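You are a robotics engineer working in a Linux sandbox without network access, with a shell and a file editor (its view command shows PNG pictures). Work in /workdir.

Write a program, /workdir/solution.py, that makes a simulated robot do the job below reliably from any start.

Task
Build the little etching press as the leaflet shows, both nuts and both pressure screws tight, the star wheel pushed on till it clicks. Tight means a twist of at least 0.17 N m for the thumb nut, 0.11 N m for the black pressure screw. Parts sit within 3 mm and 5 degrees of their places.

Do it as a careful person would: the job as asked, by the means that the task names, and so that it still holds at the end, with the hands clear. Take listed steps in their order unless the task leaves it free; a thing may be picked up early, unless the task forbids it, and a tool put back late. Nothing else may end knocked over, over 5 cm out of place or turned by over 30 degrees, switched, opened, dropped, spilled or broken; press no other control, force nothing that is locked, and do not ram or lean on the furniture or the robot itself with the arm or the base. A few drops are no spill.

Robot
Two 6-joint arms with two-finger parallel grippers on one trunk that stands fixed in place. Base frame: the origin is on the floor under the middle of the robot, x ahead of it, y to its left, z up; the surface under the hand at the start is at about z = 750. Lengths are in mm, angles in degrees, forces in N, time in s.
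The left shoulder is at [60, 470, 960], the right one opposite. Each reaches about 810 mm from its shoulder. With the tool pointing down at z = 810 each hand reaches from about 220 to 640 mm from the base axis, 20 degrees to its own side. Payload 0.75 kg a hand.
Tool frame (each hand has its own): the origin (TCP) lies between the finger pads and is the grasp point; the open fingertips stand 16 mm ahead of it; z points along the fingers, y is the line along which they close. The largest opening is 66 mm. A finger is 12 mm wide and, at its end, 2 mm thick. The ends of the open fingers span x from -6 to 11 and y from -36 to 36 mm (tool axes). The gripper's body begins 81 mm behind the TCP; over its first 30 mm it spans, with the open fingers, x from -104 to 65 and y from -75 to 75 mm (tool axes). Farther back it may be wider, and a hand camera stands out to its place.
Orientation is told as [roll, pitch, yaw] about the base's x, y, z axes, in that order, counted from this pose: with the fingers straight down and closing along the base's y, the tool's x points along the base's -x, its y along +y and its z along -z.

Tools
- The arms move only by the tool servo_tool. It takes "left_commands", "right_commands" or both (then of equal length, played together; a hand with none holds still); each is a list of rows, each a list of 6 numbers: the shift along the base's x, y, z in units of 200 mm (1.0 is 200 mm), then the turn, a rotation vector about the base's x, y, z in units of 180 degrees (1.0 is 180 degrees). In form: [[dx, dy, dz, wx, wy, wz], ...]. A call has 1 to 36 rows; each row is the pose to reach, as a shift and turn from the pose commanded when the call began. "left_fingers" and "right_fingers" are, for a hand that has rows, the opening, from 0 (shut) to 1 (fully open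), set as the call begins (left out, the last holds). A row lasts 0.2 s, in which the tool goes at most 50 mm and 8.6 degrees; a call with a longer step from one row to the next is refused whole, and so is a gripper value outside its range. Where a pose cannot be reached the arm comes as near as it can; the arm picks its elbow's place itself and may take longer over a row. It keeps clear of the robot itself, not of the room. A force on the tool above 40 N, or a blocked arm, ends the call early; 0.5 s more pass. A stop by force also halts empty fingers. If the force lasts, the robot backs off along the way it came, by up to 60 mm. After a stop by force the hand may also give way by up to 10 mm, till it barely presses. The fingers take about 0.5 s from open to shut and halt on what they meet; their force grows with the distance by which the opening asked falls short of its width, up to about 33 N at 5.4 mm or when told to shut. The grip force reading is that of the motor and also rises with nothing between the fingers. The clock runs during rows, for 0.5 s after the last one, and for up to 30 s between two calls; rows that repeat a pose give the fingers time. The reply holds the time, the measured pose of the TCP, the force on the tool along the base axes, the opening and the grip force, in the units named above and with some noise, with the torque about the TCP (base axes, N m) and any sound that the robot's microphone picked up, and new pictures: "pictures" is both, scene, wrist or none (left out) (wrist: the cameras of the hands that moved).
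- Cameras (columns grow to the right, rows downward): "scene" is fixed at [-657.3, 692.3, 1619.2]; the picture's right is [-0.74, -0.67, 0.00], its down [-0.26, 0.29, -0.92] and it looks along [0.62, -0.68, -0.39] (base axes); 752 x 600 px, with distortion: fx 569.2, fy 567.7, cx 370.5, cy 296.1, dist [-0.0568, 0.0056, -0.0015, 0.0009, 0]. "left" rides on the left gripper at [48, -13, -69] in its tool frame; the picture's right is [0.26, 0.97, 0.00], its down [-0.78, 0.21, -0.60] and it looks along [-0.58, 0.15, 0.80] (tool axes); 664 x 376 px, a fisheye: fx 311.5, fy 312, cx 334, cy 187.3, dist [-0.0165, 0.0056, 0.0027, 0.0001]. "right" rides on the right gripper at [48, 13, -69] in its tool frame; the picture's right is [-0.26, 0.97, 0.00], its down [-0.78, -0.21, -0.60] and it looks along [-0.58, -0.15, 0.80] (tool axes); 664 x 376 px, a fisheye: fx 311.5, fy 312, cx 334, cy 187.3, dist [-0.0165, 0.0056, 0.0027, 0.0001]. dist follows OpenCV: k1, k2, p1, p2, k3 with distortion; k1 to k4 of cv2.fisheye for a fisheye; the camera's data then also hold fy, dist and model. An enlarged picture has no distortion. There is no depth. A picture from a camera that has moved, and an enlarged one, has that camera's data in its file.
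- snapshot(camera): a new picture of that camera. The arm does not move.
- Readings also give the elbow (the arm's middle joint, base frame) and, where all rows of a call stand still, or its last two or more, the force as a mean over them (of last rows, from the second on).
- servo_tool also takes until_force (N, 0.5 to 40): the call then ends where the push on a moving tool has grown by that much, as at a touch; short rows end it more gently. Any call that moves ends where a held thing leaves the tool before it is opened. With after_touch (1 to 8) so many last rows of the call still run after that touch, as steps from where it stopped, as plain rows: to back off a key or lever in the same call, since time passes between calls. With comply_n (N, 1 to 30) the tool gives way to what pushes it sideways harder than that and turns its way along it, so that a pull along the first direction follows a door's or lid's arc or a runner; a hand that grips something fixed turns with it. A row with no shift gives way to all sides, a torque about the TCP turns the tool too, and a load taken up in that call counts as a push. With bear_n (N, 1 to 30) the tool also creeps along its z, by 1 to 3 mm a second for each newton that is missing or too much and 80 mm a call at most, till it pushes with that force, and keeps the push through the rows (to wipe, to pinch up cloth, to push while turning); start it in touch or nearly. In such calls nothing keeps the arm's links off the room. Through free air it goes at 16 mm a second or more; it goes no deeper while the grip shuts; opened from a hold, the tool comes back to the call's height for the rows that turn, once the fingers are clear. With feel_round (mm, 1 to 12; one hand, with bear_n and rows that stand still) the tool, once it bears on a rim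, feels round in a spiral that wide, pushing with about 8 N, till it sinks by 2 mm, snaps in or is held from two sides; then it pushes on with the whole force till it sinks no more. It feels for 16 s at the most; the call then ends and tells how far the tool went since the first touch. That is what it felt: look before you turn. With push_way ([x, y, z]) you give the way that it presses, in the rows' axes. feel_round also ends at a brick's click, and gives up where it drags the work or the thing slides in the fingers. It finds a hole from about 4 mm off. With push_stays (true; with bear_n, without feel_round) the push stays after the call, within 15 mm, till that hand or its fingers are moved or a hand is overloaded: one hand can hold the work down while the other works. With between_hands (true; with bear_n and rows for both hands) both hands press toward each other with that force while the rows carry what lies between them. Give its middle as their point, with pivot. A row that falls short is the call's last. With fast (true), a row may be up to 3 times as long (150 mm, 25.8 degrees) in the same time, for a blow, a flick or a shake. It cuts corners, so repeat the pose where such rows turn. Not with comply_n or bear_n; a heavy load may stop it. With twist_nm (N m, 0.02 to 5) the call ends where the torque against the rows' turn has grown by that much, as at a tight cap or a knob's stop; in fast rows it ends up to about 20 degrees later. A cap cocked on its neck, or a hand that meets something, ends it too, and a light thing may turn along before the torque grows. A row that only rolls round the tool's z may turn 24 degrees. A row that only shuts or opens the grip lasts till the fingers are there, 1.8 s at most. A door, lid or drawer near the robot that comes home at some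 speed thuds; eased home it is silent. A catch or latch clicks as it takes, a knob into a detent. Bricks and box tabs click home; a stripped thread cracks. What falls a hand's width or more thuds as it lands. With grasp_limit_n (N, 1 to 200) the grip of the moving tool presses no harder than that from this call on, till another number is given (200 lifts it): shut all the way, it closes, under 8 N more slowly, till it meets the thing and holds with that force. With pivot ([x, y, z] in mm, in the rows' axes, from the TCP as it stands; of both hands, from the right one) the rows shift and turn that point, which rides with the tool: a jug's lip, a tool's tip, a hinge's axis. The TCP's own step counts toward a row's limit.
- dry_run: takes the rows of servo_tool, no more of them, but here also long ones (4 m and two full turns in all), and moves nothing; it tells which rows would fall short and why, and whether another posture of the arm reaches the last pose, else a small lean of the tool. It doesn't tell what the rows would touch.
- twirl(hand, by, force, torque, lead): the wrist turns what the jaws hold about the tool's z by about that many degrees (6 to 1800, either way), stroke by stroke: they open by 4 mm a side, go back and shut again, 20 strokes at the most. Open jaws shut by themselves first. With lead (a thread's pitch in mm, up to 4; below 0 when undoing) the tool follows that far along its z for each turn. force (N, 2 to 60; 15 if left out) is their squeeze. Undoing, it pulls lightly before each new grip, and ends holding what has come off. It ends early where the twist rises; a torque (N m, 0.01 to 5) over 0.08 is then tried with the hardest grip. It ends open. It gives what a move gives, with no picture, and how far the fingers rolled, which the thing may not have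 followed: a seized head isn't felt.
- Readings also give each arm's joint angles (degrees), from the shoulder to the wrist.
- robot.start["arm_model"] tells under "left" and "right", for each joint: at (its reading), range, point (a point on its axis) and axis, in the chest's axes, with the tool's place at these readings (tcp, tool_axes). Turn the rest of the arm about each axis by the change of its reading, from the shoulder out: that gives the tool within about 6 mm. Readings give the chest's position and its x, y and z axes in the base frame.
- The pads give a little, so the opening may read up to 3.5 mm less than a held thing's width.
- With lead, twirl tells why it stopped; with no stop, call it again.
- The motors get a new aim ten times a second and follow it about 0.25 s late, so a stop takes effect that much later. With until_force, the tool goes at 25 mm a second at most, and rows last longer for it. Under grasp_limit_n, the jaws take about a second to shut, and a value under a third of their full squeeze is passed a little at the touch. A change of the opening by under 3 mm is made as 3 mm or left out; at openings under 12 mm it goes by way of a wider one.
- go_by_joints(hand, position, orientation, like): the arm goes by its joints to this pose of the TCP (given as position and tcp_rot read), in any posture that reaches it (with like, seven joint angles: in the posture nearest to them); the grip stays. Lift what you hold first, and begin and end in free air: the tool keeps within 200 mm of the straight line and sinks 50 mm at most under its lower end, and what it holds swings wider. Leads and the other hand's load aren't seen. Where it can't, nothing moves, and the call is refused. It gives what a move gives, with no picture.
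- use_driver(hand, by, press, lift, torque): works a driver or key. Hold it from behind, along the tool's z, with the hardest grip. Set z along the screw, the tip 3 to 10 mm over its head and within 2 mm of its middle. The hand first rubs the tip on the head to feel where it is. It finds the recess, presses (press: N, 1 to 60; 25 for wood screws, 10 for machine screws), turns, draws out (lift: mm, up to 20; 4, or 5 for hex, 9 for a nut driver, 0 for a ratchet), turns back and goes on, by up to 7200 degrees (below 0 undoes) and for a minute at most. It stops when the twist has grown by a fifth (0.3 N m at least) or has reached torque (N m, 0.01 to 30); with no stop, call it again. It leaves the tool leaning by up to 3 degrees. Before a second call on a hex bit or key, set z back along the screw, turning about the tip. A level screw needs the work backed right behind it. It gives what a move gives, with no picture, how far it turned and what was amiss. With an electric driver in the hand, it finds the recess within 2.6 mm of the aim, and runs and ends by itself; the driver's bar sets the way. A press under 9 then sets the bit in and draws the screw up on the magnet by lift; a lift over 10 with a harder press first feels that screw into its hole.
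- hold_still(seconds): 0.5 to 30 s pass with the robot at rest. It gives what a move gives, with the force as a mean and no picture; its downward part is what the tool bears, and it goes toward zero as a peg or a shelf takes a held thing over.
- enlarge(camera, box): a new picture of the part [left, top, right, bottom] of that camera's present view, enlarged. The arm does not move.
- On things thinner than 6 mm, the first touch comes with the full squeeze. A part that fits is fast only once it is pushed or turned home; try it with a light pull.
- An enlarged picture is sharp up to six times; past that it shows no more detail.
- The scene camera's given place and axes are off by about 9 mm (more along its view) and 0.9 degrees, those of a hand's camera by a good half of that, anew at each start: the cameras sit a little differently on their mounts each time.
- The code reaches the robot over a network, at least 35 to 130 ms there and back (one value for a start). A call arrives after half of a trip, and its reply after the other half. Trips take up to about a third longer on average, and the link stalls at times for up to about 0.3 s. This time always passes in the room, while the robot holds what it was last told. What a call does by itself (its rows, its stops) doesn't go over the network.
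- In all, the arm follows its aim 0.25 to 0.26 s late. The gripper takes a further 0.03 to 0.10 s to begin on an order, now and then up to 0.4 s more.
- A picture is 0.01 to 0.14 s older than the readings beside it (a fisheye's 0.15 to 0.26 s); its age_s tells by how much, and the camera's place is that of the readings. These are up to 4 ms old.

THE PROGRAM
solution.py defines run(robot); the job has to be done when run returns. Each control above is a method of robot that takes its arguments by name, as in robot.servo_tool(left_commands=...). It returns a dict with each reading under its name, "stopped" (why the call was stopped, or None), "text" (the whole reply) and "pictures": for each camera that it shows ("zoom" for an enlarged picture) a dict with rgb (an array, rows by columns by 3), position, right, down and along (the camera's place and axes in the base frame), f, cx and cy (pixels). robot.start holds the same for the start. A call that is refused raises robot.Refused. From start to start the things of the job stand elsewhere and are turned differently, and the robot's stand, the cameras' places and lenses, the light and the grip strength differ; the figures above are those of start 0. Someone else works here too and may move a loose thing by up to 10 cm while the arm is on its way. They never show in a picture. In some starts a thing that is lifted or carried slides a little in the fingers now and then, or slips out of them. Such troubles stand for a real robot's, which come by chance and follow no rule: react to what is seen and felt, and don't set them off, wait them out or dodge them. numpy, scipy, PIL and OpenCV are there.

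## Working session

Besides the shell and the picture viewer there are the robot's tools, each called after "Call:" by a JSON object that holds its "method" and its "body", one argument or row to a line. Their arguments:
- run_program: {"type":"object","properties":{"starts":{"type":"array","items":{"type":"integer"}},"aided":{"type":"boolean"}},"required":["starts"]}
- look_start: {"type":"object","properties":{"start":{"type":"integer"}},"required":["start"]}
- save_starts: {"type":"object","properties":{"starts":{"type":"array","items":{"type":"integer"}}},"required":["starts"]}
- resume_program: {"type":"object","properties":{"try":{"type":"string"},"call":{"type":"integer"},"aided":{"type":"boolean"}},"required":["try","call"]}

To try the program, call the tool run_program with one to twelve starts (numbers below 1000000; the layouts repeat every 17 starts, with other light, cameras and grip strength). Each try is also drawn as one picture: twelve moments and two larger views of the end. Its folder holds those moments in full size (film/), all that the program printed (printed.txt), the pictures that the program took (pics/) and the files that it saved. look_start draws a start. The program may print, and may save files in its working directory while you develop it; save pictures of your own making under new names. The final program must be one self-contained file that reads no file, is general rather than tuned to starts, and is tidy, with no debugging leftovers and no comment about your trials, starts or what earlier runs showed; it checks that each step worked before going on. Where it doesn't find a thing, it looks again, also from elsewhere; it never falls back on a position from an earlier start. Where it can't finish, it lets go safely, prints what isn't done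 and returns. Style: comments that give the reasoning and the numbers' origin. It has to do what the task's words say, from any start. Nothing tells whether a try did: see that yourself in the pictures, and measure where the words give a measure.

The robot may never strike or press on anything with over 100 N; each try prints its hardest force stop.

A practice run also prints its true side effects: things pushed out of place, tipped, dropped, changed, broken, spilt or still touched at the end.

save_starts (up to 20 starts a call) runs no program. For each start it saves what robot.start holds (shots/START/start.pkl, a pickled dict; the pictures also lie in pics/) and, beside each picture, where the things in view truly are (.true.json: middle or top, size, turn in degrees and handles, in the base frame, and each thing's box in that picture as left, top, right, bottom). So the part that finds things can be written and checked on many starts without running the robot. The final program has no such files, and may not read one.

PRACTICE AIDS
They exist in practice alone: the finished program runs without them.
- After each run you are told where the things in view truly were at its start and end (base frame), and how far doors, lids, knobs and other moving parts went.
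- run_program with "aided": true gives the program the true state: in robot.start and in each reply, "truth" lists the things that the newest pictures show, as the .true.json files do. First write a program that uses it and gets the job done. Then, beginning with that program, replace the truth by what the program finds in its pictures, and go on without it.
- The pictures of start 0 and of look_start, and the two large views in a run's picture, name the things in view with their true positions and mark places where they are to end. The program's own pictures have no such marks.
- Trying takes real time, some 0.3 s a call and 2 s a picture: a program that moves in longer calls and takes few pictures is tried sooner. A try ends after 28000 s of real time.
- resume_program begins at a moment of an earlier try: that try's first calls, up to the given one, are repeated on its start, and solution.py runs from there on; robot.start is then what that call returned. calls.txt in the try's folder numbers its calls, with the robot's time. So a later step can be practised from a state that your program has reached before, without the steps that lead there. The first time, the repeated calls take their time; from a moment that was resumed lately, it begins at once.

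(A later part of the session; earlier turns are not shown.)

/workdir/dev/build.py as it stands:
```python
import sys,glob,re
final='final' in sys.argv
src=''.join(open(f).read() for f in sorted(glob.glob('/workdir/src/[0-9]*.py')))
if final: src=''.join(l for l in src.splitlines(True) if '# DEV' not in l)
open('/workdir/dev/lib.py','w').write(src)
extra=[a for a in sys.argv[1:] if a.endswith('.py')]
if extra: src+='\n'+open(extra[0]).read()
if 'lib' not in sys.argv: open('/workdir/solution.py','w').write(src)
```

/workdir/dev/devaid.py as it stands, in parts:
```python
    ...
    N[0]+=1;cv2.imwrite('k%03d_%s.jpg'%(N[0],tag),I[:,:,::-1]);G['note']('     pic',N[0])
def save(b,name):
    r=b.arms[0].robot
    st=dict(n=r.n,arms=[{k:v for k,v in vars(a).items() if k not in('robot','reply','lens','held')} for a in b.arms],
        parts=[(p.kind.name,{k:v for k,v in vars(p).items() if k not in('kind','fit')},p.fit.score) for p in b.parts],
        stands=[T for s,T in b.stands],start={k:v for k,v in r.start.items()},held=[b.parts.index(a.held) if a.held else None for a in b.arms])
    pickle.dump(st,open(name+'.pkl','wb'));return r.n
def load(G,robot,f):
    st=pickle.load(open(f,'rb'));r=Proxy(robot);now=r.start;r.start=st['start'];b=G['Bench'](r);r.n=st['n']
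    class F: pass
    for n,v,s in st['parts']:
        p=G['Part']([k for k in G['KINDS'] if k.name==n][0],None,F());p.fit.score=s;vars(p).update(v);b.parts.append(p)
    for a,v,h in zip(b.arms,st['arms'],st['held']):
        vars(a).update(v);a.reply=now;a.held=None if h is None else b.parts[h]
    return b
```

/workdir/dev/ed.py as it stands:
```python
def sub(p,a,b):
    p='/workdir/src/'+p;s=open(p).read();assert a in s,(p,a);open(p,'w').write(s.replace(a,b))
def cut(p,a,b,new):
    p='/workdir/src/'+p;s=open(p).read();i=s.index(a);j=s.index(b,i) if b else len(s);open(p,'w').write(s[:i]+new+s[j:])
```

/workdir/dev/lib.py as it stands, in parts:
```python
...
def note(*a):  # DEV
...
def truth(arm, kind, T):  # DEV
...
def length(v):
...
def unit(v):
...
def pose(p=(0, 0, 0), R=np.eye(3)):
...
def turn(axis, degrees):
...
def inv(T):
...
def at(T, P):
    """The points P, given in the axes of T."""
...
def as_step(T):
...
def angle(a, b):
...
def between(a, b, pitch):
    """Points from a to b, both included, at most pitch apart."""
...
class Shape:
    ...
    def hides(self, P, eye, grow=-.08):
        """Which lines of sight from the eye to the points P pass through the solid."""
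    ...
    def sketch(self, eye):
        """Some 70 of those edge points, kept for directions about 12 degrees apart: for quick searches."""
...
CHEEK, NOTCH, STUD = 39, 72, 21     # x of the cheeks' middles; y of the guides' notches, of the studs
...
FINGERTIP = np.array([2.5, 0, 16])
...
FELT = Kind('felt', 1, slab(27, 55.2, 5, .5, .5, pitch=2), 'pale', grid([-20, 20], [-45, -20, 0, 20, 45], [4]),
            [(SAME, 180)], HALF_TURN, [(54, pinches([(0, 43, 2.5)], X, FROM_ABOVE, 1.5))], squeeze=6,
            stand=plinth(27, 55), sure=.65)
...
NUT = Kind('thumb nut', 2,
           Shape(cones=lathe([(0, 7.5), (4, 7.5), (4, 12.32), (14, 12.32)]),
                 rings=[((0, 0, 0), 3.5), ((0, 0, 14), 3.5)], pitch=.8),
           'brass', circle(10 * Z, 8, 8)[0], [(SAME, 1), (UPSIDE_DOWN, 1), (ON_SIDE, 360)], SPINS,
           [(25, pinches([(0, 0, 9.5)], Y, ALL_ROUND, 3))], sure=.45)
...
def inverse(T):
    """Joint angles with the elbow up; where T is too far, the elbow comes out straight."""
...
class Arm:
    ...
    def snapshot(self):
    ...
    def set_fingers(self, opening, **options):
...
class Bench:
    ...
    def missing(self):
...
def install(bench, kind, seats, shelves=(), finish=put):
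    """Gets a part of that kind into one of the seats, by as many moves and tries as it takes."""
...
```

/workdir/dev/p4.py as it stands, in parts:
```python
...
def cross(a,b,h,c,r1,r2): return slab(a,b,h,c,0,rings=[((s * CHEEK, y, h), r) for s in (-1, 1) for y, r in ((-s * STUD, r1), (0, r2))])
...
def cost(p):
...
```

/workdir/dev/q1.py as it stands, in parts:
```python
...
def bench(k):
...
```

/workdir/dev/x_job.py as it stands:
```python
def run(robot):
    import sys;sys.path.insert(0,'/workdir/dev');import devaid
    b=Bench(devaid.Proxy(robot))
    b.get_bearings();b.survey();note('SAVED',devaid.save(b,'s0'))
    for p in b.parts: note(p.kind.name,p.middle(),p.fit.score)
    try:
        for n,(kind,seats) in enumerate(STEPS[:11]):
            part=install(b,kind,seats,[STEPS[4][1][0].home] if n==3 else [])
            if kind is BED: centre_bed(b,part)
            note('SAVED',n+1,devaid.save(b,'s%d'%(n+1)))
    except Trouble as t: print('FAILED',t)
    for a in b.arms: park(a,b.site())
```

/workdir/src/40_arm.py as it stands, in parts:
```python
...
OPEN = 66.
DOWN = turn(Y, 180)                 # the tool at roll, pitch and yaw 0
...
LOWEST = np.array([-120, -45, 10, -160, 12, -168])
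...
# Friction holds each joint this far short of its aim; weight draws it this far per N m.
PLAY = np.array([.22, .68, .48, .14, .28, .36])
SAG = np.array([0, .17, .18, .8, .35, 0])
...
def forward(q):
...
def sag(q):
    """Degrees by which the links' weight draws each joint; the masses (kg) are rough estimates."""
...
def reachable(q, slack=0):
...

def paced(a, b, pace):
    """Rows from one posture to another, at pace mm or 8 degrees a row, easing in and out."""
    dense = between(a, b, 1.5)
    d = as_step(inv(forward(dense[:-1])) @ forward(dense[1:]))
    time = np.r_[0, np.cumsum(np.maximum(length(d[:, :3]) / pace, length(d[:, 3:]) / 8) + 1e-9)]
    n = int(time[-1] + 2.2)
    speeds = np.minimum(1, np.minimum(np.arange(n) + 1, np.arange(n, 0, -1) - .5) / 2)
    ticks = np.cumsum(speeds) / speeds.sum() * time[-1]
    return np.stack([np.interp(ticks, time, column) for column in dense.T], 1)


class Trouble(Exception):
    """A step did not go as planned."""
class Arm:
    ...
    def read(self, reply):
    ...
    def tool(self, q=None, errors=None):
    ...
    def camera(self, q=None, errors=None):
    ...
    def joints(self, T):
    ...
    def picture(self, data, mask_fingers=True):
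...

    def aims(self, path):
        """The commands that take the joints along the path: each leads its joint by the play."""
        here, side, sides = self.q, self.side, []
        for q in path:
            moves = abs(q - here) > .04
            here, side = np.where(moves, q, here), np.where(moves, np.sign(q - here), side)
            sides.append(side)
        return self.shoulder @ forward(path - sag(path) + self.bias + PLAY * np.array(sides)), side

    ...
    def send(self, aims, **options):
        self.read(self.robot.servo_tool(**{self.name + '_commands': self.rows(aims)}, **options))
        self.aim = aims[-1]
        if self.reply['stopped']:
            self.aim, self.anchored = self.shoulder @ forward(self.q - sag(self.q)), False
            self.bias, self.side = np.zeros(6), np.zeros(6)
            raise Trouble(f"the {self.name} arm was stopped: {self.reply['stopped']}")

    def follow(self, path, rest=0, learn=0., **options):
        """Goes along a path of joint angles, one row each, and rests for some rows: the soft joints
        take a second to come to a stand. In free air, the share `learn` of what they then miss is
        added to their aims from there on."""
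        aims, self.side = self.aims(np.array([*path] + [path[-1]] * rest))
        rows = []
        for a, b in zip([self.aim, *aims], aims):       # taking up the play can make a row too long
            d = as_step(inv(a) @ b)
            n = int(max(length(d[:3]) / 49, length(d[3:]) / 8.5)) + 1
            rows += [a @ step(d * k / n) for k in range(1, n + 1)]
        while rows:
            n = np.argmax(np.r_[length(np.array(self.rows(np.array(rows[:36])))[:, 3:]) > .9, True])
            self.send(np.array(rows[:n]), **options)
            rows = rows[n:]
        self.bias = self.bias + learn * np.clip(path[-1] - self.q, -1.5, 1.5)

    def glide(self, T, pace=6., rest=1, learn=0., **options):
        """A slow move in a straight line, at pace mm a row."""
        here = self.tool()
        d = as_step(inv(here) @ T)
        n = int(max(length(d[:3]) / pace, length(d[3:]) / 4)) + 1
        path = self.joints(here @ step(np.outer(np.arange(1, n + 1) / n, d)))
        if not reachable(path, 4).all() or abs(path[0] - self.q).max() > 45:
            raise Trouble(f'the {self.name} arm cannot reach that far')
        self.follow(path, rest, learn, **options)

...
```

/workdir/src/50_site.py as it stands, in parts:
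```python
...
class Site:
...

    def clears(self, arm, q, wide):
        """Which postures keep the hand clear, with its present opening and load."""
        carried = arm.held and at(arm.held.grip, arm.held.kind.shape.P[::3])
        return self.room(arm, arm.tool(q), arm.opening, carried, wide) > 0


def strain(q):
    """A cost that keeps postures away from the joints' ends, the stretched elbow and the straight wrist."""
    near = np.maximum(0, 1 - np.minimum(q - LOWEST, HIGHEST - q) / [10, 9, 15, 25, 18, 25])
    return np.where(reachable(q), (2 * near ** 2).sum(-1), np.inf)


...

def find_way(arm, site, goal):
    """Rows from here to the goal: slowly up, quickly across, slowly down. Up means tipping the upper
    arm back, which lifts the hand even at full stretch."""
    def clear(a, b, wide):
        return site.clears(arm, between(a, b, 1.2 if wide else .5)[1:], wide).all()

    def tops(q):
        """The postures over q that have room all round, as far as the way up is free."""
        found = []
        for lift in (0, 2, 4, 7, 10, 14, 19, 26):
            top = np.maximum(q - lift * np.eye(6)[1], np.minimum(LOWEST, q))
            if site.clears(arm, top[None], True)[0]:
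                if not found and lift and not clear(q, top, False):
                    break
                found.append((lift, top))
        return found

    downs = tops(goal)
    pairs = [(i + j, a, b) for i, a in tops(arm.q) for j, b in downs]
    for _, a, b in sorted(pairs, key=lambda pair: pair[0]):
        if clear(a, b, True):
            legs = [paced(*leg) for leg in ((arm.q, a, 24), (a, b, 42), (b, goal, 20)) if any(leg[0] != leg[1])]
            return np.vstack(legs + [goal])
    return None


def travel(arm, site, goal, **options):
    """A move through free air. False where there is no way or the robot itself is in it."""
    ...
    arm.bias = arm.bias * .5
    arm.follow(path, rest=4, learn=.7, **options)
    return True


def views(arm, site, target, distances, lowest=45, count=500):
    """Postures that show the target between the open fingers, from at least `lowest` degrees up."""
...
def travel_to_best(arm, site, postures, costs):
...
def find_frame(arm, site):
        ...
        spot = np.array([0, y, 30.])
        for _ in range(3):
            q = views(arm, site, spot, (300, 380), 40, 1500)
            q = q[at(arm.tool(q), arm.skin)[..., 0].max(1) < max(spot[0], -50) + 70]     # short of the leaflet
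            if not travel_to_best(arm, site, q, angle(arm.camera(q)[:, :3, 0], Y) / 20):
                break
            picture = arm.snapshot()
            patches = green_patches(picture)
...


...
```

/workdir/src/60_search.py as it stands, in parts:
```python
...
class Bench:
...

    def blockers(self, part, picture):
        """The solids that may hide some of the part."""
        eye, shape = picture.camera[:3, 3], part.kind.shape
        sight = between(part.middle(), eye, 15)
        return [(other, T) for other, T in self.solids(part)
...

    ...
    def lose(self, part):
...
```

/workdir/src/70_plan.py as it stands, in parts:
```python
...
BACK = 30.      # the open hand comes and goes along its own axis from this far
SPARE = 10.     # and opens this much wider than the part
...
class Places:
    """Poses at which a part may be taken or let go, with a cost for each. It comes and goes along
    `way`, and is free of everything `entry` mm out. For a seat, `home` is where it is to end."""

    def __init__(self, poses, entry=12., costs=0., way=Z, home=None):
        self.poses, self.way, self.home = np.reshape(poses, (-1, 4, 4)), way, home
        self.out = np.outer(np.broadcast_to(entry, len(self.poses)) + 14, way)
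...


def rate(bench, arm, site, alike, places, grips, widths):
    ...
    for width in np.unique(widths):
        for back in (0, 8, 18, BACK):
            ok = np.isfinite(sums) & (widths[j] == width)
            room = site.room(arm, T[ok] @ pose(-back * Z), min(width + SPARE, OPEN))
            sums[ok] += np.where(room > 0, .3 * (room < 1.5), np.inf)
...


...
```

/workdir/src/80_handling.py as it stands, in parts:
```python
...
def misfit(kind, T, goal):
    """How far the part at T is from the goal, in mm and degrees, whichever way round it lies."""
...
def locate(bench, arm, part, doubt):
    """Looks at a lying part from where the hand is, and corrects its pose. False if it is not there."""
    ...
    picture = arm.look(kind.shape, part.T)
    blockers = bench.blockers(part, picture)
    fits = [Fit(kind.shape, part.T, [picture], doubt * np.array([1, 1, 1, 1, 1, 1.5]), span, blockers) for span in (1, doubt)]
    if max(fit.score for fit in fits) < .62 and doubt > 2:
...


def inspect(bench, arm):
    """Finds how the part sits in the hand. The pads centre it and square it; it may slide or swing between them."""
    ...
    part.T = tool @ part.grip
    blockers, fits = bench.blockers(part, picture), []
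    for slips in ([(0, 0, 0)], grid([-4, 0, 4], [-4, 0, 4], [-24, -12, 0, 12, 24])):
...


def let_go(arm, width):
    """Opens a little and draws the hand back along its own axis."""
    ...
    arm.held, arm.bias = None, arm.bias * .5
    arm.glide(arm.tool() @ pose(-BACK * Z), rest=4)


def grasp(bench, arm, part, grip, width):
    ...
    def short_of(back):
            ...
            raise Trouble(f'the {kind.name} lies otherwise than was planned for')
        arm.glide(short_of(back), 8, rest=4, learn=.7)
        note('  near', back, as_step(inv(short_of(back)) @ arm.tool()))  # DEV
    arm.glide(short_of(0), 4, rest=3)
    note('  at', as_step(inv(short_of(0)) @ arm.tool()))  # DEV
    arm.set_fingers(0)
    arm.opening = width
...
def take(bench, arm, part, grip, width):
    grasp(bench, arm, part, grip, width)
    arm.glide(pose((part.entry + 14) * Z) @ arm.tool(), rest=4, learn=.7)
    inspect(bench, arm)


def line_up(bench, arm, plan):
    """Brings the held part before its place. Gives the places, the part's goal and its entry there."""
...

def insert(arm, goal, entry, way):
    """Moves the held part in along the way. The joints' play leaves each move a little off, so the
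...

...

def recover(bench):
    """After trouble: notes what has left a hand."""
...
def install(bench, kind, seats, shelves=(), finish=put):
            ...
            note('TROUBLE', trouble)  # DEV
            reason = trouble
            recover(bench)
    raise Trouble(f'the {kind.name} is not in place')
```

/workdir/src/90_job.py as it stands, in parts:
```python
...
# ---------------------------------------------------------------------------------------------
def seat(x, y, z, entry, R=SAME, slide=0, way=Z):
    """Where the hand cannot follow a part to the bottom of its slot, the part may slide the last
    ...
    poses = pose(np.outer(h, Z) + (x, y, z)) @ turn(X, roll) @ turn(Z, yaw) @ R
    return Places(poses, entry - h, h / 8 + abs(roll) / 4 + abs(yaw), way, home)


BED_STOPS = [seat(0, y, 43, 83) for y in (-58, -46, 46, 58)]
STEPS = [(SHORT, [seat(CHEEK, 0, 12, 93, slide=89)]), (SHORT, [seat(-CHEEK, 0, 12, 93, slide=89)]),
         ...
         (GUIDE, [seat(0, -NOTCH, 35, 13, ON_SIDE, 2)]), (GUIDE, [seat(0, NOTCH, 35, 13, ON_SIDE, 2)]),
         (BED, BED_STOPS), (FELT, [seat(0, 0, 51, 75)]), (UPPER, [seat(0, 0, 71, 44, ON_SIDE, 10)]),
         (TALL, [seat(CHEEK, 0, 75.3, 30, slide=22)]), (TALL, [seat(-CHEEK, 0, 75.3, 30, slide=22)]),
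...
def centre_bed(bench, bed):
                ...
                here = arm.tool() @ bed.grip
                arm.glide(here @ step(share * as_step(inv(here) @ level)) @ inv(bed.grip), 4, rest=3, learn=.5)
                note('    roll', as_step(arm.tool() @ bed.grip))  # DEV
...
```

```bash
cd /workdir/dev; cat > /tmp/e1.py <<'EOF'
import sys; sys.path.insert(0,'/workdir/dev')
from ed import *
sub('40_arm.py','PLAY = np.array([.22, .68, .48, .14, .28, .36])','PLAY = np.array([.29, .6, .36, .1, .1, .2])')
cut('40_arm.py','def paced(','    d = as_step(inv(forward(dense[:-1]))','''def paced(postures, pace):
    """Rows along a chain of postures, at pace mm or 8 degrees a row, easing in and out."""
    dense = np.vstack([postures[0], *(between(a, b, 1.5)[1:] for a, b in zip(postures, postures[1:]))])
''')
sub('40_arm.py','def follow(self, path, rest=0, learn=0., **options):','def follow(self, path, rest=3, learn=.5, **options):')
sub('40_arm.py','def glide(self, T, pace=6., rest=1, learn=0., **options):','def glide(self, T, pace=6., rest=3, learn=.5, **options):')
sub('40_arm.py','''            self.aim, self.anchored = self.shoulder @ forward(self.q - sag(self.q)), False
            self.bias, self.side = np.zeros(6), np.zeros(6)
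            raise Trouble''','''            self.forget_aim()
            raise Trouble''')
sub('40_arm.py','''    def aims(self, path):''','''    def forget_aim(self):
        """After a stop, the commanded pose is the measured one."""
        self.aim, self.anchored = self.told, False
        self.bias, self.side = np.zeros(6), np.zeros(6)

    def aims(self, path):''')
cut('50_site.py','    def clears(self, arm, q, wide):','def strain(q):','''    def leeway(self, arm, q, wide, least=0):
        """The room in each posture, for the hand with its present opening and load."""
        carried = arm.held and at(arm.held.grip, arm.held.kind.shape.P[::3])
        return self.room(arm, arm.tool(q), arm.opening, carried, wide, least)

    def clears(self, arm, q, wide):
        return self.leeway(arm, q, wide) > 0


''')
cut('50_site.py','def find_way(','def travel(arm','''def ways_up(arm, site, q):
    """Chains of postures from q to where the hand has room all round, each with its cost. They go
    straight up and then tip the upper arm back, which lifts the hand even at full stretch."""
    line = np.vstack([q, arm.joints(pose(np.outer(np.arange(10, 131, 10), Z)) @ arm.tool(q))])
    smooth = 1 + np.cumprod(reachable(line[1:]) & (abs(np.diff(line, axis=0)).max(1) < 20)).sum()
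    lifts, ways = np.array([0, 2, 4, 7, 10, 14, 19, 26]), []
    for n in {1, min(4, smooth), smooth}:
        bend = line[n - 1]
        tops = np.maximum(bend - np.outer(lifts, np.eye(6)[1]), np.minimum(LOWEST, bend))
        free = site.clears(arm, tops, True)
        if free.any():
            room = site.leeway(arm, between(bend, tops[free][0], .5), False, -np.inf)
            if room.min() >= min(0, room[0]):
                ways += [(n + lift, np.vstack([line[:n], top])) for lift, top in zip(lifts[free], tops[free])]
    return ways


def find_way(arm, site, goal):
    """Rows from here to the goal: slowly up, quickly across, slowly down."""
    downs = ways_up(arm, site, goal)
    pairs = [(i + j, up, down) for i, up in ways_up(arm, site, arm.q) for j, down in downs]
    for _, up, down in sorted(pairs, key=lambda pair: pair[0])[:60]:
        if site.clears(arm, between(up[-1], down[-1], 1.2), True).all():
            legs = (up, 24), (np.array([up[-1], down[-1]]), 42), (down[::-1], 20)
            return np.vstack([paced(chain, pace) for chain, pace in legs if np.ptp(chain, axis=0).any()] + [goal])
    return None


''')
sub('50_site.py','arm.follow(path, rest=4, learn=.7, **options)','arm.follow(path, rest=4, **options)')
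cut('60_search.py','    def blockers(self, part, picture):','        sight = between(part.middle()','''    def blockers(self, part, eye):
        """The solids that may hide some of the part from the eye."""
        shape = part.kind.shape
''')
sub('70_plan.py','''        for back in (0, 8, 18, BACK):
            ok = np.isfinite(sums) & (widths[j] == width)
            room = site.room(arm, T[ok] @ pose(-back * Z), min(width + SPARE, OPEN))''','''        for back, spare in ((0, SPARE), (0, 0), (8, SPARE), (18, SPARE), (BACK, SPARE)):
            ok = np.isfinite(sums) & (widths[j] == width)
            room = site.room(arm, T[ok] @ pose(-back * Z), min(width + spare, OPEN))''')
sub('90_job.py','(FELT, [seat(0, 0, 51, 75)])','(FELT, [seat(0, 0, 51, 75, slide=4)])')
sub('80_handling.py','blockers = bench.blockers(part, picture)\n','blockers = bench.blockers(part, picture.camera[:3, 3])\n')
sub('80_handling.py','bench.blockers(part, picture), []','bench.blockers(part, picture.camera[:3, 3]), []')
sub('80_handling.py','arm.glide(arm.tool() @ pose(-BACK * Z), rest=4)','arm.glide(arm.tool() @ pose(-BACK * Z), rest=4, learn=0)')
sub('80_handling.py','arm.glide(short_of(back), 8, rest=4, learn=.7)','arm.glide(short_of(back), 8, rest=4)')
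sub('80_handling.py','''    arm.glide(short_of(0), 4, rest=3)
    note('  at', as_step(inv(short_of(0)) @ arm.tool()))  # DEV
''','''    for _ in range(3):
        arm.glide(short_of(0), 4)
        note('  at', as_step(inv(short_of(0)) @ arm.tool()))  # DEV
        if length(at(arm.tool(), FINGERTIP) - at(short_of(0), FINGERTIP)) < 1.8:
            break
''')
sub('80_handling.py','arm.tool(), rest=4, learn=.7)','arm.tool(), rest=4)')
sub('80_handling.py','            reason = trouble\n','')
sub('80_handling.py','''def inspect(bench, arm):''','''def unhidden(bench, part, eye):
    """The share of the part's edges that nothing hides from the eye."""
    P = at(part.T, part.kind.shape.sketch(at(inv(part.T), eye))[0])
    hidden = [shape.hides(at(inv(T), P), at(inv(T), eye)) for shape, T in bench.blockers(part, eye)]
    return 1 - np.any([np.zeros(len(P)), *hidden], 0).mean()


def find_again(bench, arm, part):
    """Locates a part that was just let go, if need be from places that show more of it."""
    site, tried = bench.site(), []
    while not locate(bench, arm, part, 4 if tried else 2):
        tried.append(arm.camera()[:3, 3])
        q = views(arm, site, part.middle(), np.array([110, 190]) + part.kind.shape.radius, 25)[:80]
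        costs = [3 * (length(eye - tried).min() < 70) - 15 * unhidden(bench, part, eye) for eye in arm.camera(q)[:, :3, 3]]
        if len(tried) > 2 or not travel_to_best(arm, site, q, np.array(costs)):
            bench.lose(part)
            raise Trouble(f'the {part.kind.name} is not where it was put')


def inspect(bench, arm):''')
cut('80_handling.py','def insert(','def recover(','''def gap(arm, goal, way):
    """How far the held part still has to go along the way."""
    middle = arm.held.kind.shape.middle
    return (at(arm.tool() @ arm.held.grip, middle) - at(goal, middle)) @ way


def feel_round(arm, goal, out, way):
    """With the part resting on a rim, aims it `out` mm from its goal and winds it round that line, by
    up to 2.5 mm and 1.2 degrees. The soft joints make the push a few newtons."""
    phase = np.linspace(0, 1, 32)
    size, u = np.minimum(1, np.minimum(1.5 * phase, 8 * (1 - phase))), unit(np.cross(way, Y))
    shifts = 2.5 * size[:, None] * (np.outer(np.cos(19 * phase), u) + np.outer(np.sin(19 * phase), Y))
    places = pose(goal[:3, 3] + out * way + shifts) @ turn(way, 1.2 * size * np.sin(47 * phase)) @ pose(R=goal[:3, :3])
    arm.follow(arm.joints(places @ inv(arm.held.grip)), learn=0)


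def insert(arm, goal, entry, way, leeway):
    """Moves the held part along the way, to within leeway of its goal. The joints' play leaves each
    move a little off, so it nears the mouth in short moves that take out what the last one missed."""
    def move(out, learn=0.):
        arm.glide(pose(out * way) @ goal @ inv(arm.held.grip), 5, learn=learn)
        note('    in', out, at(arm.tool() @ arm.held.grip, arm.held.kind.shape.middle) - at(goal, arm.held.kind.shape.middle) - out * way, as_step(arm.tool() @ arm.held.grip @ inv(goal))[3:], np.array(arm.reply[arm.name + '_wrist_force']))  # DEV

    for out in (9, 6, 3.5):
        move(entry + out, .5)
    for out in [*np.arange(entry - 7, 4, -22), .3]:
        move(out, .3 * (out < entry - 20 and out > 1))
        for lead in (1, 3):
            if gap(arm, goal, way) > out + min(leeway, 2.5):
                move(out - lead)
        for _ in range(2):
            if gap(arm, goal, way) > out + leeway:
                feel_round(arm, goal, gap(arm, goal, way) - 6, way)
                note('    felt round', gap(arm, goal, way))  # DEV
                move(out - 1)
        if gap(arm, goal, way) > out + leeway:
            raise Trouble(f'the {arm.held.kind.name} does not go in')


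def put(bench, arm, plan):
    """Puts the held part where the plan says. True if that is its seat and it is seen to sit there."""
    part = arm.held
    places, goal, entry = line_up(bench, arm, plan)
    leeway = 7 if places.home is None else min(4, entry - 2)
    try:
        insert(arm, goal, entry, places.way, leeway)
        inspect(bench, arm)
        if gap(arm, goal, places.way) > leeway + 1.5:
            raise Trouble(f'the {part.kind.name} has slid in the fingers instead of going in')
    except Trouble:
        arm.glide(pose((entry + 14) * places.way) @ goal @ inv(part.grip), rest=4, learn=0)
        raise
    let_go(arm, part.width)
    part.T, part.entry = goal, entry
    if places.home is not None:
        alike = places.home @ part.kind.alike
        part.T = alike[length(as_step(inv(alike) @ goal)[:, 3:]).argmin()]
        part.entry += goal[2, 3] - part.T[2, 3]
    find_again(bench, arm, part)
    if places.home is not None:
        note('  seated', misfit(part.kind, part.T, places.home))  # DEV
        part.seated = np.less(misfit(part.kind, part.T, places.home), places.within).all()
    return part.seated


''')
sub('70_plan.py','''`way`, and is free of everything `entry` mm out. For a seat, `home` is where it is to end."""

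    def __init__(self, poses, entry=12., costs=0., way=Z, home=None):
        self.poses, self.way, self.home = np.reshape(poses, (-1, 4, 4)), way, home''','''`way`, and is free of everything `entry` mm out. For a seat, `home` is where it is to end, `within`
    so many mm and degrees."""

    def __init__(self, poses, entry=12., costs=0., way=Z, home=None, within=(2.6, 4)):
        self.poses, self.way, self.home, self.within = np.reshape(poses, (-1, 4, 4)), way, home, within''')
sub('90_job.py','slide=0, way=Z):','slide=0, **details):')
sub('90_job.py','abs(yaw), way, home)','abs(yaw), home=home, **details)')
sub('90_job.py','seat(0, y, 43, 83) for','seat(0, y, 43, 83, within=(9, 4)) for')
sub('90_job.py',', 4, rest=3, learn=.5)',', 4)')
EOF
python /tmp/e1.py && python build.py x_job.py && python -c "
import sys; sys.path.insert(0,'/workdir'); import solution; print('ok')"; grep -n "commanded pose" ../runs/024_start2/notes.txt | head -3; sed -n 588,612p ../runs/024_start2/notes.txt | cut -c1-200
```

```text
ok
601:72| TROUBLE the right arm was stopped: stopped in row 10 (right hand): the held thing left the tool; the commanded pose is now the measured one
72| plan crosshead [ -54.53 -294.91    7.29] take [inf  0.] finish [ 0. inf] direct [inf inf] best [inf  5.]
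72| take right crosshead lean 0.72 t 966.1
72|   locate crosshead [0.75, 0.75] 0.6 908 moved [ 0.37 -0.14  0.46  0.2   0.35 -0.14] at [ -54.93 -294.76    7.74] TRUE [ -55 -295    8] yaw -90.0 tilt 0
72|      pic 71
72|   near 20 [ 0.02 -0.84  0.86 -0.06  0.36  0.36]
72|   locate crosshead [0.76, 0.76] 0.62 790 moved [ 0.22  0.27  0.43  0.22 -0.86  0.05] at [ -55.1  -295.02    8.17] TRUE [ -55 -295    8] yaw -90.0 tilt 0
72|      pic 72
72|   near 7 [-2.36  1.17 -1.44 -0.09 -0.28  0.09]
72|   at [ 1.01 -1.45 -0.14 -0.02 -0.26  0.04]
72|   shut 57.5 58.0 33.1 [ 1.12 -1.46 -0.13 -0.12 -0.16  0.04]
72|   inspect crosshead 2 0.78 611 slid [-0.16 -1.17 -0.54 -0.14  0.03 -0.04] w 57.5 at [ -57.72 -298.78   31.92] TRUE [ -58 -299   32] yaw -90.0 tilt 0
72|      pic 73
72| put [inf, 5.0] False [-116.  -98.   -5.] lean 0.18
72| TROUBLE the right arm was stopped: stopped in row 10 (right hand): the held thing left the tool; the commanded pose is now the measured one
72| identify [ -41.79 -249.06    5.  ] [('cross', None)]
73| identify [ -41.77 -253.8     5.  ] [('cross', None)]
73| identify [65.14 60.24  5.  ] [('cross', None)]
73| identify [ -43.93 -255.7     5.  ] [('cross', (0.7, 432))]
73|   adopt crosshead [ -43.06 -254.26    8.86] 0.7 432 []
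73| plan crosshead [ -43.06 -254.26    8.86] take [ inf 0.34] finish [ 0. inf] direct [inf inf] best [ inf 5.34]
73| take right crosshead lean 4.65 t 996.8
74|   locate crosshead [0.57, 0.74] 0.59 877 moved [-1.53  0.8   2.23  1.42 -1.28  0.14] at [ -44.71 -254.71   11.13] TRUE [ -45 -255   11] yaw -57.0 tilt 6
74|      pic 74
74|   near 20 [-0.72  0.58  0.01  0.08  0.04  0.01]
74|   locate crosshead [0.77, 0.77] 0.65 786 moved [-0.25 -0.15  0.57 -0.2   0.84 -0.12] at [ -44.77 -254.99   11.68] TRUE [ -45 -255   11] yaw -57.0 tilt 6
```

```bash
cd /workdir/dev; python - <<'EOF'
import sys; sys.path.insert(0,'/workdir/dev')
from ed import *
sub('40_arm.py','''        """After a stop, the commanded pose is the measured one."""
        self.aim, self.anchored = self.told, False''','''        """At a stop the commanded pose becomes the measured one, and the arm then sags under it."""
        self.aim, self.anchored = self.shoulder @ forward(self.q - sag(self.q)), False''')
s=open('devaid.py').read()
s=s.replace("stands=[T for s,T in b.stands]","stands=b.stands").replace("    return b\n","    b.stands=[s for s in st['stands'] if isinstance(s,tuple)]\n    return b\n")
s=s.replace("stands=b.stands","stands=[([k.name for k in G_KINDS() if k.stand is s][0],T) for s,T in b.stands]").replace("[s for s in st['stands'] if isinstance(s,tuple)]","[([k.stand for k in G['KINDS'] if k.name==s[0]][0],s[1]) for s in st['stands'] if isinstance(s,tuple)]")
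s=s.replace("def save(b,name):\n","def save(b,name):\n    G_KINDS=lambda: b.missing.__func__.__globals__['KINDS']\n")
open('devaid.py','w').write(s)
EOF
cat > x_nut.py <<'EOF'
def run(robot):
    import sys;sys.path.insert(0,'/workdir/dev');import devaid
    b=devaid.load(globals(),robot,'/workdir/runs/024_start2/s11.pkl')
    for p in b.parts: note(p.kind.name,p.middle(),p.T[:3,2],p.seated)
    ok=angle(NUT.grips[:,:3,2],-Z)<1
    NUT.grips,NUT.widths,NUT.risks=NUT.grips[ok],NUT.widths[ok],NUT.risks[ok]
    def state(arm,tag):
        r=arm.reply;n=arm.name
        note(tag,'tool',as_step(arm.tool()@DOWN),'F',np.array(r[n+'_wrist_force']),'T',np.array(r[n+'_wrist_torque']),'w',arm.width,'q6',arm.q[5],'|',r['stopped'])
    def fin(bench,arm,plan):
        part=arm.held
        places,goal,entry=line_up(bench,arm,plan)
        if places.home is None:
            insert(arm,goal,entry,Z,7);let_go(arm,part.width);part.T=goal;find_again(bench,arm,part);return False
        for out in (22,19,16,13,11,9,7,5):
            arm.glide(pose(out*Z)@goal@inv(part.grip),5,learn=.5*(out>15))
            note('out',out,(arm.tool()@part.grip)[:3,3],np.array(arm.reply[arm.name+'_wrist_force']))
        inspect(bench,arm)
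        note('SAVED',devaid.save(bench,'n1'))
        for k in range(8):
            r=arm.robot.twirl(hand=arm.name,by=360,lead=1.0,torque=.2);arm.read(r);arm.held=None;part.grip=None
            state(arm,'twirl');note(r['text'].split('\n')[0][:400] if k else r['text'])
            locate(bench,arm,part,3)
        return True
    install(b,NUT,[seat(-CHEEK,STUD,113,13)],finish=fin)
EOF
python build.py x_nut.py && echo built
```

```text
built
```

Call:
{"method": "resume_program", "body": {
  "try": "024_start2",
  "call": 729,
  "aided": true
}}

```text
start 2: the program ran to its end; ended at 1355 s after 39 calls; force stops 0; side effects: minipress upper is still touched; minipress felt is still touched; minipress head is still touched; picture: runs/025_start2/film.png
truly, at the start (base frame, mm): short bearing block middle [323.0, 189.0, 766.0], turned -3.0 degrees; tall bearing block middle [245.0, -200.0, 773.0], turned 62.0 degrees; guide roller middle [380.0, 390.0, 775.0], turned -90.0 degrees; short bearing block middle [294.0, 376.0, 766.0], turned 104.0 degrees; tall bearing block middle [265.0, 14.0, 773.0], turned 177.0 degrees; guide roller middle [380.0, 455.0, 775.0], turned -90.0 degrees; lower roller middle [385.0, 300.0, 782.0], turned -90.0 degrees; long-shafted roller middle [384.0, -100.0, 782.0], turned -90.0 degrees; little press bed middle [510.0, 380.0, 773.0], turned -90.0 degrees; felt pad middle [285.0, 100.0, 772.0], turned -90.0 degrees; crosshead middle [400.0, -195.0, 773.0], turned -90.0 degrees; thumb nut middle [250.0, -266.0, 767.0], turned -4.0 degrees; thumb nut middle [294.0, -56.0, 767.0], turned 1.0 degrees; black pressure screw middle [334.0, -253.0, 774.0], turned 146.0 degrees; black pressure screw middle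 [503.0, -316.0, 774.0], turned -135.0 degrees; little star wheel middle [583.0, -173.0, 771.0], turned 0.0 degrees
truly, at the end (base frame, mm): tall bearing block middle [417.0, 100.0, 853.0], turned -90.0 degrees; little press bed middle [457.0, 91.0, 811.0], turned -84.0 degrees; crosshead middle [455.0, 98.0, 873.0], turned 90.0 degrees; thumb nut middle [250.0, -266.0, 767.0], turned -4.0 degrees; thumb nut middle [416.0, 120.0, 890.0], turned -91.0 degrees; black pressure screw middle [336.0, -252.0, 775.0], turned 62.0 degrees; black pressure screw middle [505.0, -318.0, 775.0], turned -48.0 degrees; little star wheel middle [583.0, -175.0, 771.0], turned -1.0 degrees; little press frame middle [455.0, 99.0, 825.0], turned -90.0 degrees; little press work board middle [400.0, 100.0, 763.0], turned -90.0 degrees; little press leaflet middle [700.0, 182.0, 883.0], turned -90.0 degrees
```

```bash
cd /workdir; cut -c1-330 runs/025_start2/notes.txt | grep -v "pic " | tail -n +12; sed -n '/^twirl\|turned/p' runs/025_start2/printed.txt | head
```

```text
1| thumb nut [-205.25 -366.32    1.7 ] [0.01 0.   1.  ] False
1| pressure screw [-120.83 -352.96    9.86] [ 0.88 -0.48 -0.01] False
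1| wooden bush [ -80.24 -374.55    1.94] [ 0. -0.  1.] False
1| star wheel [ 127.85 -273.49    4.74] [ 0.12 -0.01  0.99] False
1| wooden bush [  -5.03 -374.81    2.43] [-0. -0.  1.] False
1| pressure screw [  48.34 -417.29    8.09] [ 0.75  0.67 -0.  ] False
1| crosshead [ -0.19  -0.58 109.14] [-0.  0.  1.] True
1| plan thumb nut [-160.98 -156.04    2.79] take [0. 0.] finish [ 0. inf] direct [ 0. inf] best [ 0. inf]
1| plan thumb nut [-205.25 -366.32    1.7 ] take [inf  0.] finish [ 0. inf] direct [inf inf] best [inf inf]
1| take left thumb nut lean 0.22 t 1081.2
2|   locate thumb nut [0.53, 0.53, 0.54] 0.44 190 moved [ 0.56 -0.01 -0.04  0.05  0.19  0.01] at [-160.4  -156.05    2.75] TRUE [-161 -156    2] yaw 1.0 tilt 0
2|   near 20 [ 0.8  -0.01 -0.92  0.04 -0.16 -0.07]
2|   locate thumb nut [0.57, 0.57] 0.45 190 moved [ 0.02  0.05  0.54  0.33 -0.05  0.  ] at [-160.39 -156.05    3.29] TRUE [-161 -156    2] yaw 1.0 tilt 0
2|   near 7 [ 0.05  0.62 -2.16 -0.27  0.   -0.13]
2|   at [-0.28 -0.76 -0.24  0.23 -0.01 -0.08]
2|   shut 23.8 25.0 32.8 [-0.3  -1.06 -0.14  0.53 -0.02  0.03]
2|   inspect thumb nut 2 0.61 135 slid [ 0.73 -1.17  1.05 -0.32  0.53  0.  ] w 23.8 at [-160.57 -155.81   22.78] TRUE [-161 -156   22] yaw 1.0 tilt 1
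2| put [0.0] True [-39.  21. 113.] lean 1.01
2|   inspect thumb nut 2 0.61 135 slid [ 0.15 -0.14 -0.38 -0.21  0.53  0.  ] w 23.8 at [-39.34  20.45 147.51] TRUE [-40  20 147] yaw 1.0 tilt 0
2| out 22 [-38.61  21.19 136.23] [-5.3  5.6 -1.9]
2| out 19 [-39.43  21.75 131.18] [-3.3  3.2 -0.1]
2| out 16 [-38.51  21.57 129.04] [-0.1  0.7  0.5]
2| out 13 [-38.73  20.55 126.36] [ 2.2 -1.1  2.1]
2| out 11 [-38.58  20.15 124.95] [1.9 0.1 2.8]
2| out 9 [-37.61  21.29 122.54] [-1.4  1.5  1. ]
2| out 7 [-37.52  20.79 121.64] [2.2 0.7 2.5]
2| out 5 [-37.81  20.78 119.73] [1.4 0.4 1.3]
2|   inspect thumb nut 2 0.59 133 slid [-0.31 -0.07  0.1  -0.35  1.7   0.  ] w 23.8 at [-38.54  20.8  127.59] TRUE [-39  20 127] yaw 1.0 tilt 1
2| SAVED 752
2| twirl tool [-37.85  20.11 134.73   2.61  -1.86 137.19] F [-0.9  1.4  0.5] T [ 0.01 -0.03  0.11] w 66.0 q6 174.92 | None
2| t: 1177.5
left_position: [416.7, 116.0, 897.7]
left_tcp_rot: [-3.4, -1.3, 138.2]
left_wrist_force: [-0.9, 1.4, 0.5]
left_mean force: [0.07, -0.1, 1.15]
left_wrist_torque: [0.01, -0.03, 0.11]
left_grip_width: 66.0
left_grasp_force: 0.0
left_joint angles: [46.1, 34.2, 0.0, 70.8, -3.4, 76.5, -174.9]
left_elbow: [210.9, 312.9, 1175.0]
right_position: [341.8, -522.5, 1040.0]
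right_tcp_rot: [-0.2, -4.9, -10.1]
right_wrist_force: [0.9, 0.9, 0.2]
right_mean force: [0.21, 0.12, 0.01]
right_wrist_torque: [0.05, 0.0, 0.02]
right_grip_width: 66.0
right_grasp_force: 0.0
right_joint angles: [-10.5, -16.8, 0.0, 111.6, -0.2, 80.3, -0.4]
right_elbow: [30.9, -464.8, 1264.1]
chest position: [-0.0, -0.1, 960.0]
chest axes: [[1.0, 0.0, 0.0], [0.0, 1.0, 0.0], [0.0, 0.0, 1.0]]
fingers rolled: 60.0
strokes: 3
2|   locate thumb nut [0.6, 0.6] 0.45 191 moved [-0.08  0.15 -1.28  0.65  0.94  0.01] at [-38.47  20.86 126.32] TRUE [-39  21 125] yaw -59.0 tilt 0
2| twirl tool [-38.9   19.81 110.04   3.41  -2.61 136.87] F [ 1.8 -2.   0.5] T [0.01 0.08 0.09] w 66.0 q6 174.88 | None
2| t: 1243.2
2|   locate thumb nut [0.66, 0.66] 0.5 191 moved [-0.02 -0.21 -0.31 -0.08  0.11 -0.  ] at [-38.47  20.66 126.01] TRUE [-39  21 125] yaw -91.0 tilt 0
2| twirl tool [-45.57  25.35  88.77   5.11  -2.44 137.14] F [-3.9  3.6  4.7] T [-0.34 -0.3   0.08] w 30.9 q6 174.92 | the arm has no room for the strokes
2| t: 1300.3
3|   locate thumb nut [0.75, 0.75] 0.53 143 moved [ 0.07  0.09 -0.58 -0.03  0.57 -0.  ] at [-38.32  20.75 125.43] TRUE [-39  20 125] yaw -91.0 tilt 0
3| twirl tool [-51.11  20.26  71.87   1.72  -0.18 137.63] F [ 2.2 -4.4  2.4] T [-0.14  0.01  0.11] w 49.0 q6 174.09 | the grip shut on nothing
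3| t: 1346.5
3|   locate thumb nut [0.78, 0.78] 0.73 53 moved [ 0.08 -0.28  0.64  0.14  0.54  0.01] at [-38.18  20.45 126.06] TRUE [-39  20 125] yaw -91.0 tilt 0
3| twirl tool [-51.74  19.88  71.85   1.01   0.46 138.17] F [ 1.8 -5.3  3.6] T [-0.06  0.01  0.08] w 47.9 q6 173.66 | the jaws are shut, and hold nothing
3| t: 1348.7
3|   locate thumb nut [0.75, 0.75] 0.54 53 moved [ 0.2  -0.16  0.21  0.15  0.43 -0.04] at [-37.93  20.27 126.27] TRUE [-39  20 125] yaw -91.0 tilt 0
3| twirl tool [-51.99  19.7   71.84   0.48   0.9  138.3 ] F [ 2.3 -5.4  3.4] T [-0.02 -0.13  0.08] w 47.3 q6 173.63 | the jaws are shut, and hold nothing
3| t: 1350.8
3|   locate thumb nut [0.74, 0.75] 0.73 53 moved [-0.38 -0.04 -0.45  0.12 -0.39 -0.07] at [-38.36  20.22 125.83] TRUE [-39  20 125] yaw -91.0 tilt 0
3| twirl tool [-52.35  19.33  71.81  -0.09   1.21 138.43] F [-0.1 -4.7  2.2] T [-0.05 -0.11  0.04] w 46.6 q6 173.48 | the jaws are shut, and hold nothing
3| t: 1353.0
3|   locate thumb nut [0.74, 0.72] 0.66 51 moved [ 0.57  0.23  0.45 -0.38  0.35 -0.04] at [-37.74  20.5  126.28] TRUE [-39  20 125] yaw -91.0 tilt 0
3| twirl tool [-52.81  19.06  71.88  -0.57   1.35 138.85] F [ 0.3 -4.7  4.2] T [-0.24  0.06  0.01] w 45.9 q6 172.94 | the jaws are shut, and hold nothing
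3| t: 1355.1
3|   locate thumb nut [0.75, 0.75] 0.69 46 moved [-0.53 -0.11 -0.19 -0.19  0.03 -0.01] at [-38.27  20.41 126.09] TRUE [-39  20 125] yaw -91.0 tilt 0
```

View /workdir/runs/025_start2/film.png

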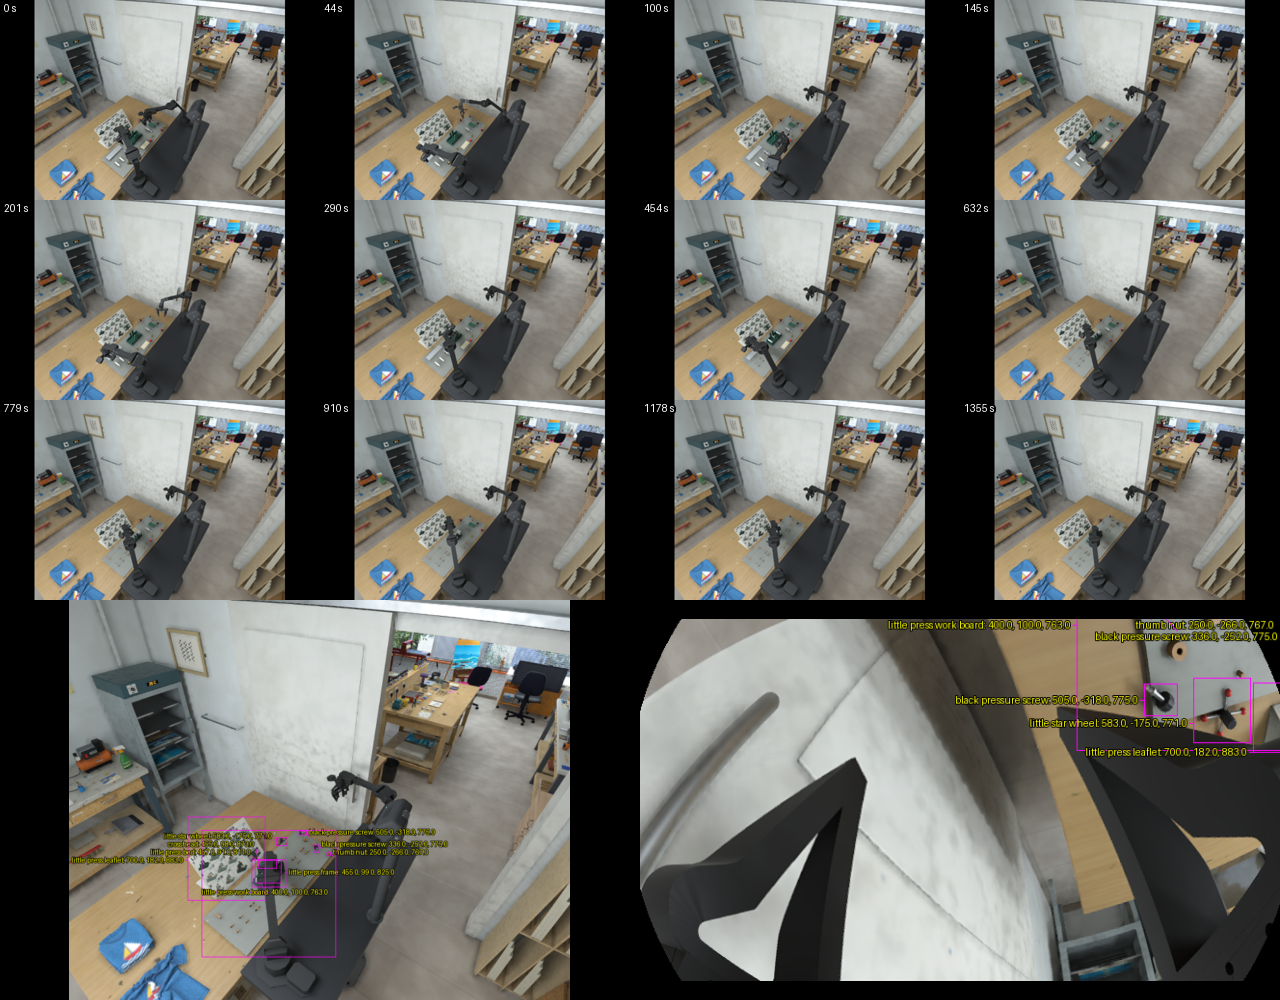

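```bash
cd /workdir/dev
cat > x_nut.py <<'EOF'
def run(robot):
    import sys;sys.path.insert(0,'/workdir/dev');import devaid
    b=devaid.load(globals(),robot,'/workdir/runs/025_start2/n1.pkl')
    arm=b.arms[0];part=arm.held;n=arm.name
    def state(tag,pic=True):
        r=arm.reply
        odd=[l for l in r['text'].split('\n') if l.split(':')[0].split('_')[0] not in('t','left','right','chest position','chest axes')]
        if pic: arm.snapshot()
        note(tag,'tip',at(arm.tool(),FINGERTIP),'F',np.array(r[n+'_wrist_force']),'T',np.array(r[n+'_wrist_torque']),'w',arm.width,r[n+'_grasp_force'],'q6',arm.q[5],'lag',inverse(inv(arm.shoulder)@arm.aim)[5]-arm.q[5],truth(arm,NUT,part.T) if pic else '',odd)
    def tool(a,z): return pose((-CHEEK,STUD,z))@turn(Z,a)@DOWN@pose(-FINGERTIP)
    A=np.arange(-360,360,1.);Q=arm.joints(tool(A,123))[:,5]
    def a_of(q6): return A[np.argmin(abs(Q-q6)+1e-3*abs(A))]
    def orbit(q0,q1,z,**o):
        qs=np.linspace(q0,q1,int(abs(q1-q0)/8)+2)[1:]
        arm.follow(arm.joints(tool(np.array([a_of(q) for q in qs]),z)),learn=0,**o)
    z=at(arm.tool(),FINGERTIP)[2];note('tip z',z,part.T[:3,3]);dz=z-part.T[2,3]
    state('start')
    orbit(arm.q[5],160,z);state('first')
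    for k in range(5):
        arm.set_fingers(36);arm.held=None;part.grip=None
        orbit(160,-160,z+1);locate(b,arm,part,3);z=part.T[2,3]+6.5
        arm.glide(tool(a_of(-160),z))
        arm.set_fingers(0,grasp_limit_n=6);state('shut')
        for q in (-160,-80,0,80):
            orbit(q,q+80,z);state('turn')
        note('SAVED',devaid.save(b,'t%d'%k))
    arm.set_fingers(36)
    arm.glide(pose(30*Z)@arm.tool())
EOF
python build.py x_nut.py && echo built
```

```text
built
```

Call:
{"method": "resume_program", "body": {
  "try": "025_start2",
  "call": 752,
  "aided": true
}}

```text
start 2: the program ran to its end; ended at 1261 s after 85 calls; force stops 0; side effects: none; picture: runs/026_start2/film.png
truly, at the start (base frame, mm): short bearing block middle [323.0, 189.0, 766.0], turned -3.0 degrees; tall bearing block middle [245.0, -200.0, 773.0], turned 62.0 degrees; guide roller middle [380.0, 390.0, 775.0], turned -90.0 degrees; short bearing block middle [294.0, 376.0, 766.0], turned 104.0 degrees; tall bearing block middle [265.0, 14.0, 773.0], turned 177.0 degrees; guide roller middle [380.0, 455.0, 775.0], turned -90.0 degrees; lower roller middle [385.0, 300.0, 782.0], turned -90.0 degrees; long-shafted roller middle [384.0, -100.0, 782.0], turned -90.0 degrees; little press bed middle [510.0, 380.0, 773.0], turned -90.0 degrees; felt pad middle [285.0, 100.0, 772.0], turned -90.0 degrees; crosshead middle [400.0, -195.0, 773.0], turned -90.0 degrees; thumb nut middle [250.0, -266.0, 767.0], turned -4.0 degrees; thumb nut middle [294.0, -56.0, 767.0], turned 1.0 degrees; black pressure screw middle [334.0, -253.0, 774.0], turned 146.0 degrees; black pressure screw middle [503.0, -316.0, 774.0], turned -135.0 degrees; little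 star wheel middle [583.0, -173.0, 771.0], turned 0.0 degrees
truly, at the end (base frame, mm): tall bearing block middle [416.0, 100.0, 852.0], turned -90.0 degrees; guide roller middle [456.0, 171.0, 799.0], turned 90.0 degrees; tall bearing block middle [494.0, 100.0, 852.0], turned -90.0 degrees; guide roller middle [454.0, 27.0, 799.0], turned 90.0 degrees; long-shafted roller middle [445.0, 100.0, 835.0], turned -90.0 degrees; little press bed middle [457.0, 97.0, 811.0], turned -92.0 degrees; felt pad middle [455.0, 101.0, 818.0], turned 91.0 degrees; crosshead middle [454.0, 99.0, 873.0], turned 90.0 degrees; thumb nut middle [250.0, -266.0, 767.0], turned -4.0 degrees; thumb nut middle [416.0, 121.0, 886.0], turned -161.0 degrees; black pressure screw middle [335.0, -252.0, 775.0], turned 62.0 degrees; black pressure screw middle [505.0, -318.0, 775.0], turned -48.0 degrees; little star wheel middle [583.0, -175.0, 771.0], turned -1.0 degrees; little press frame middle [455.0, 100.0, 825.0], turned -90.0 degrees; little press work board middle [400.0, 100.0, 763.0], turned -90.0 degrees; little press leaflet middle [700.0, 182.0, 883.0], turned -90.0 degrees
```

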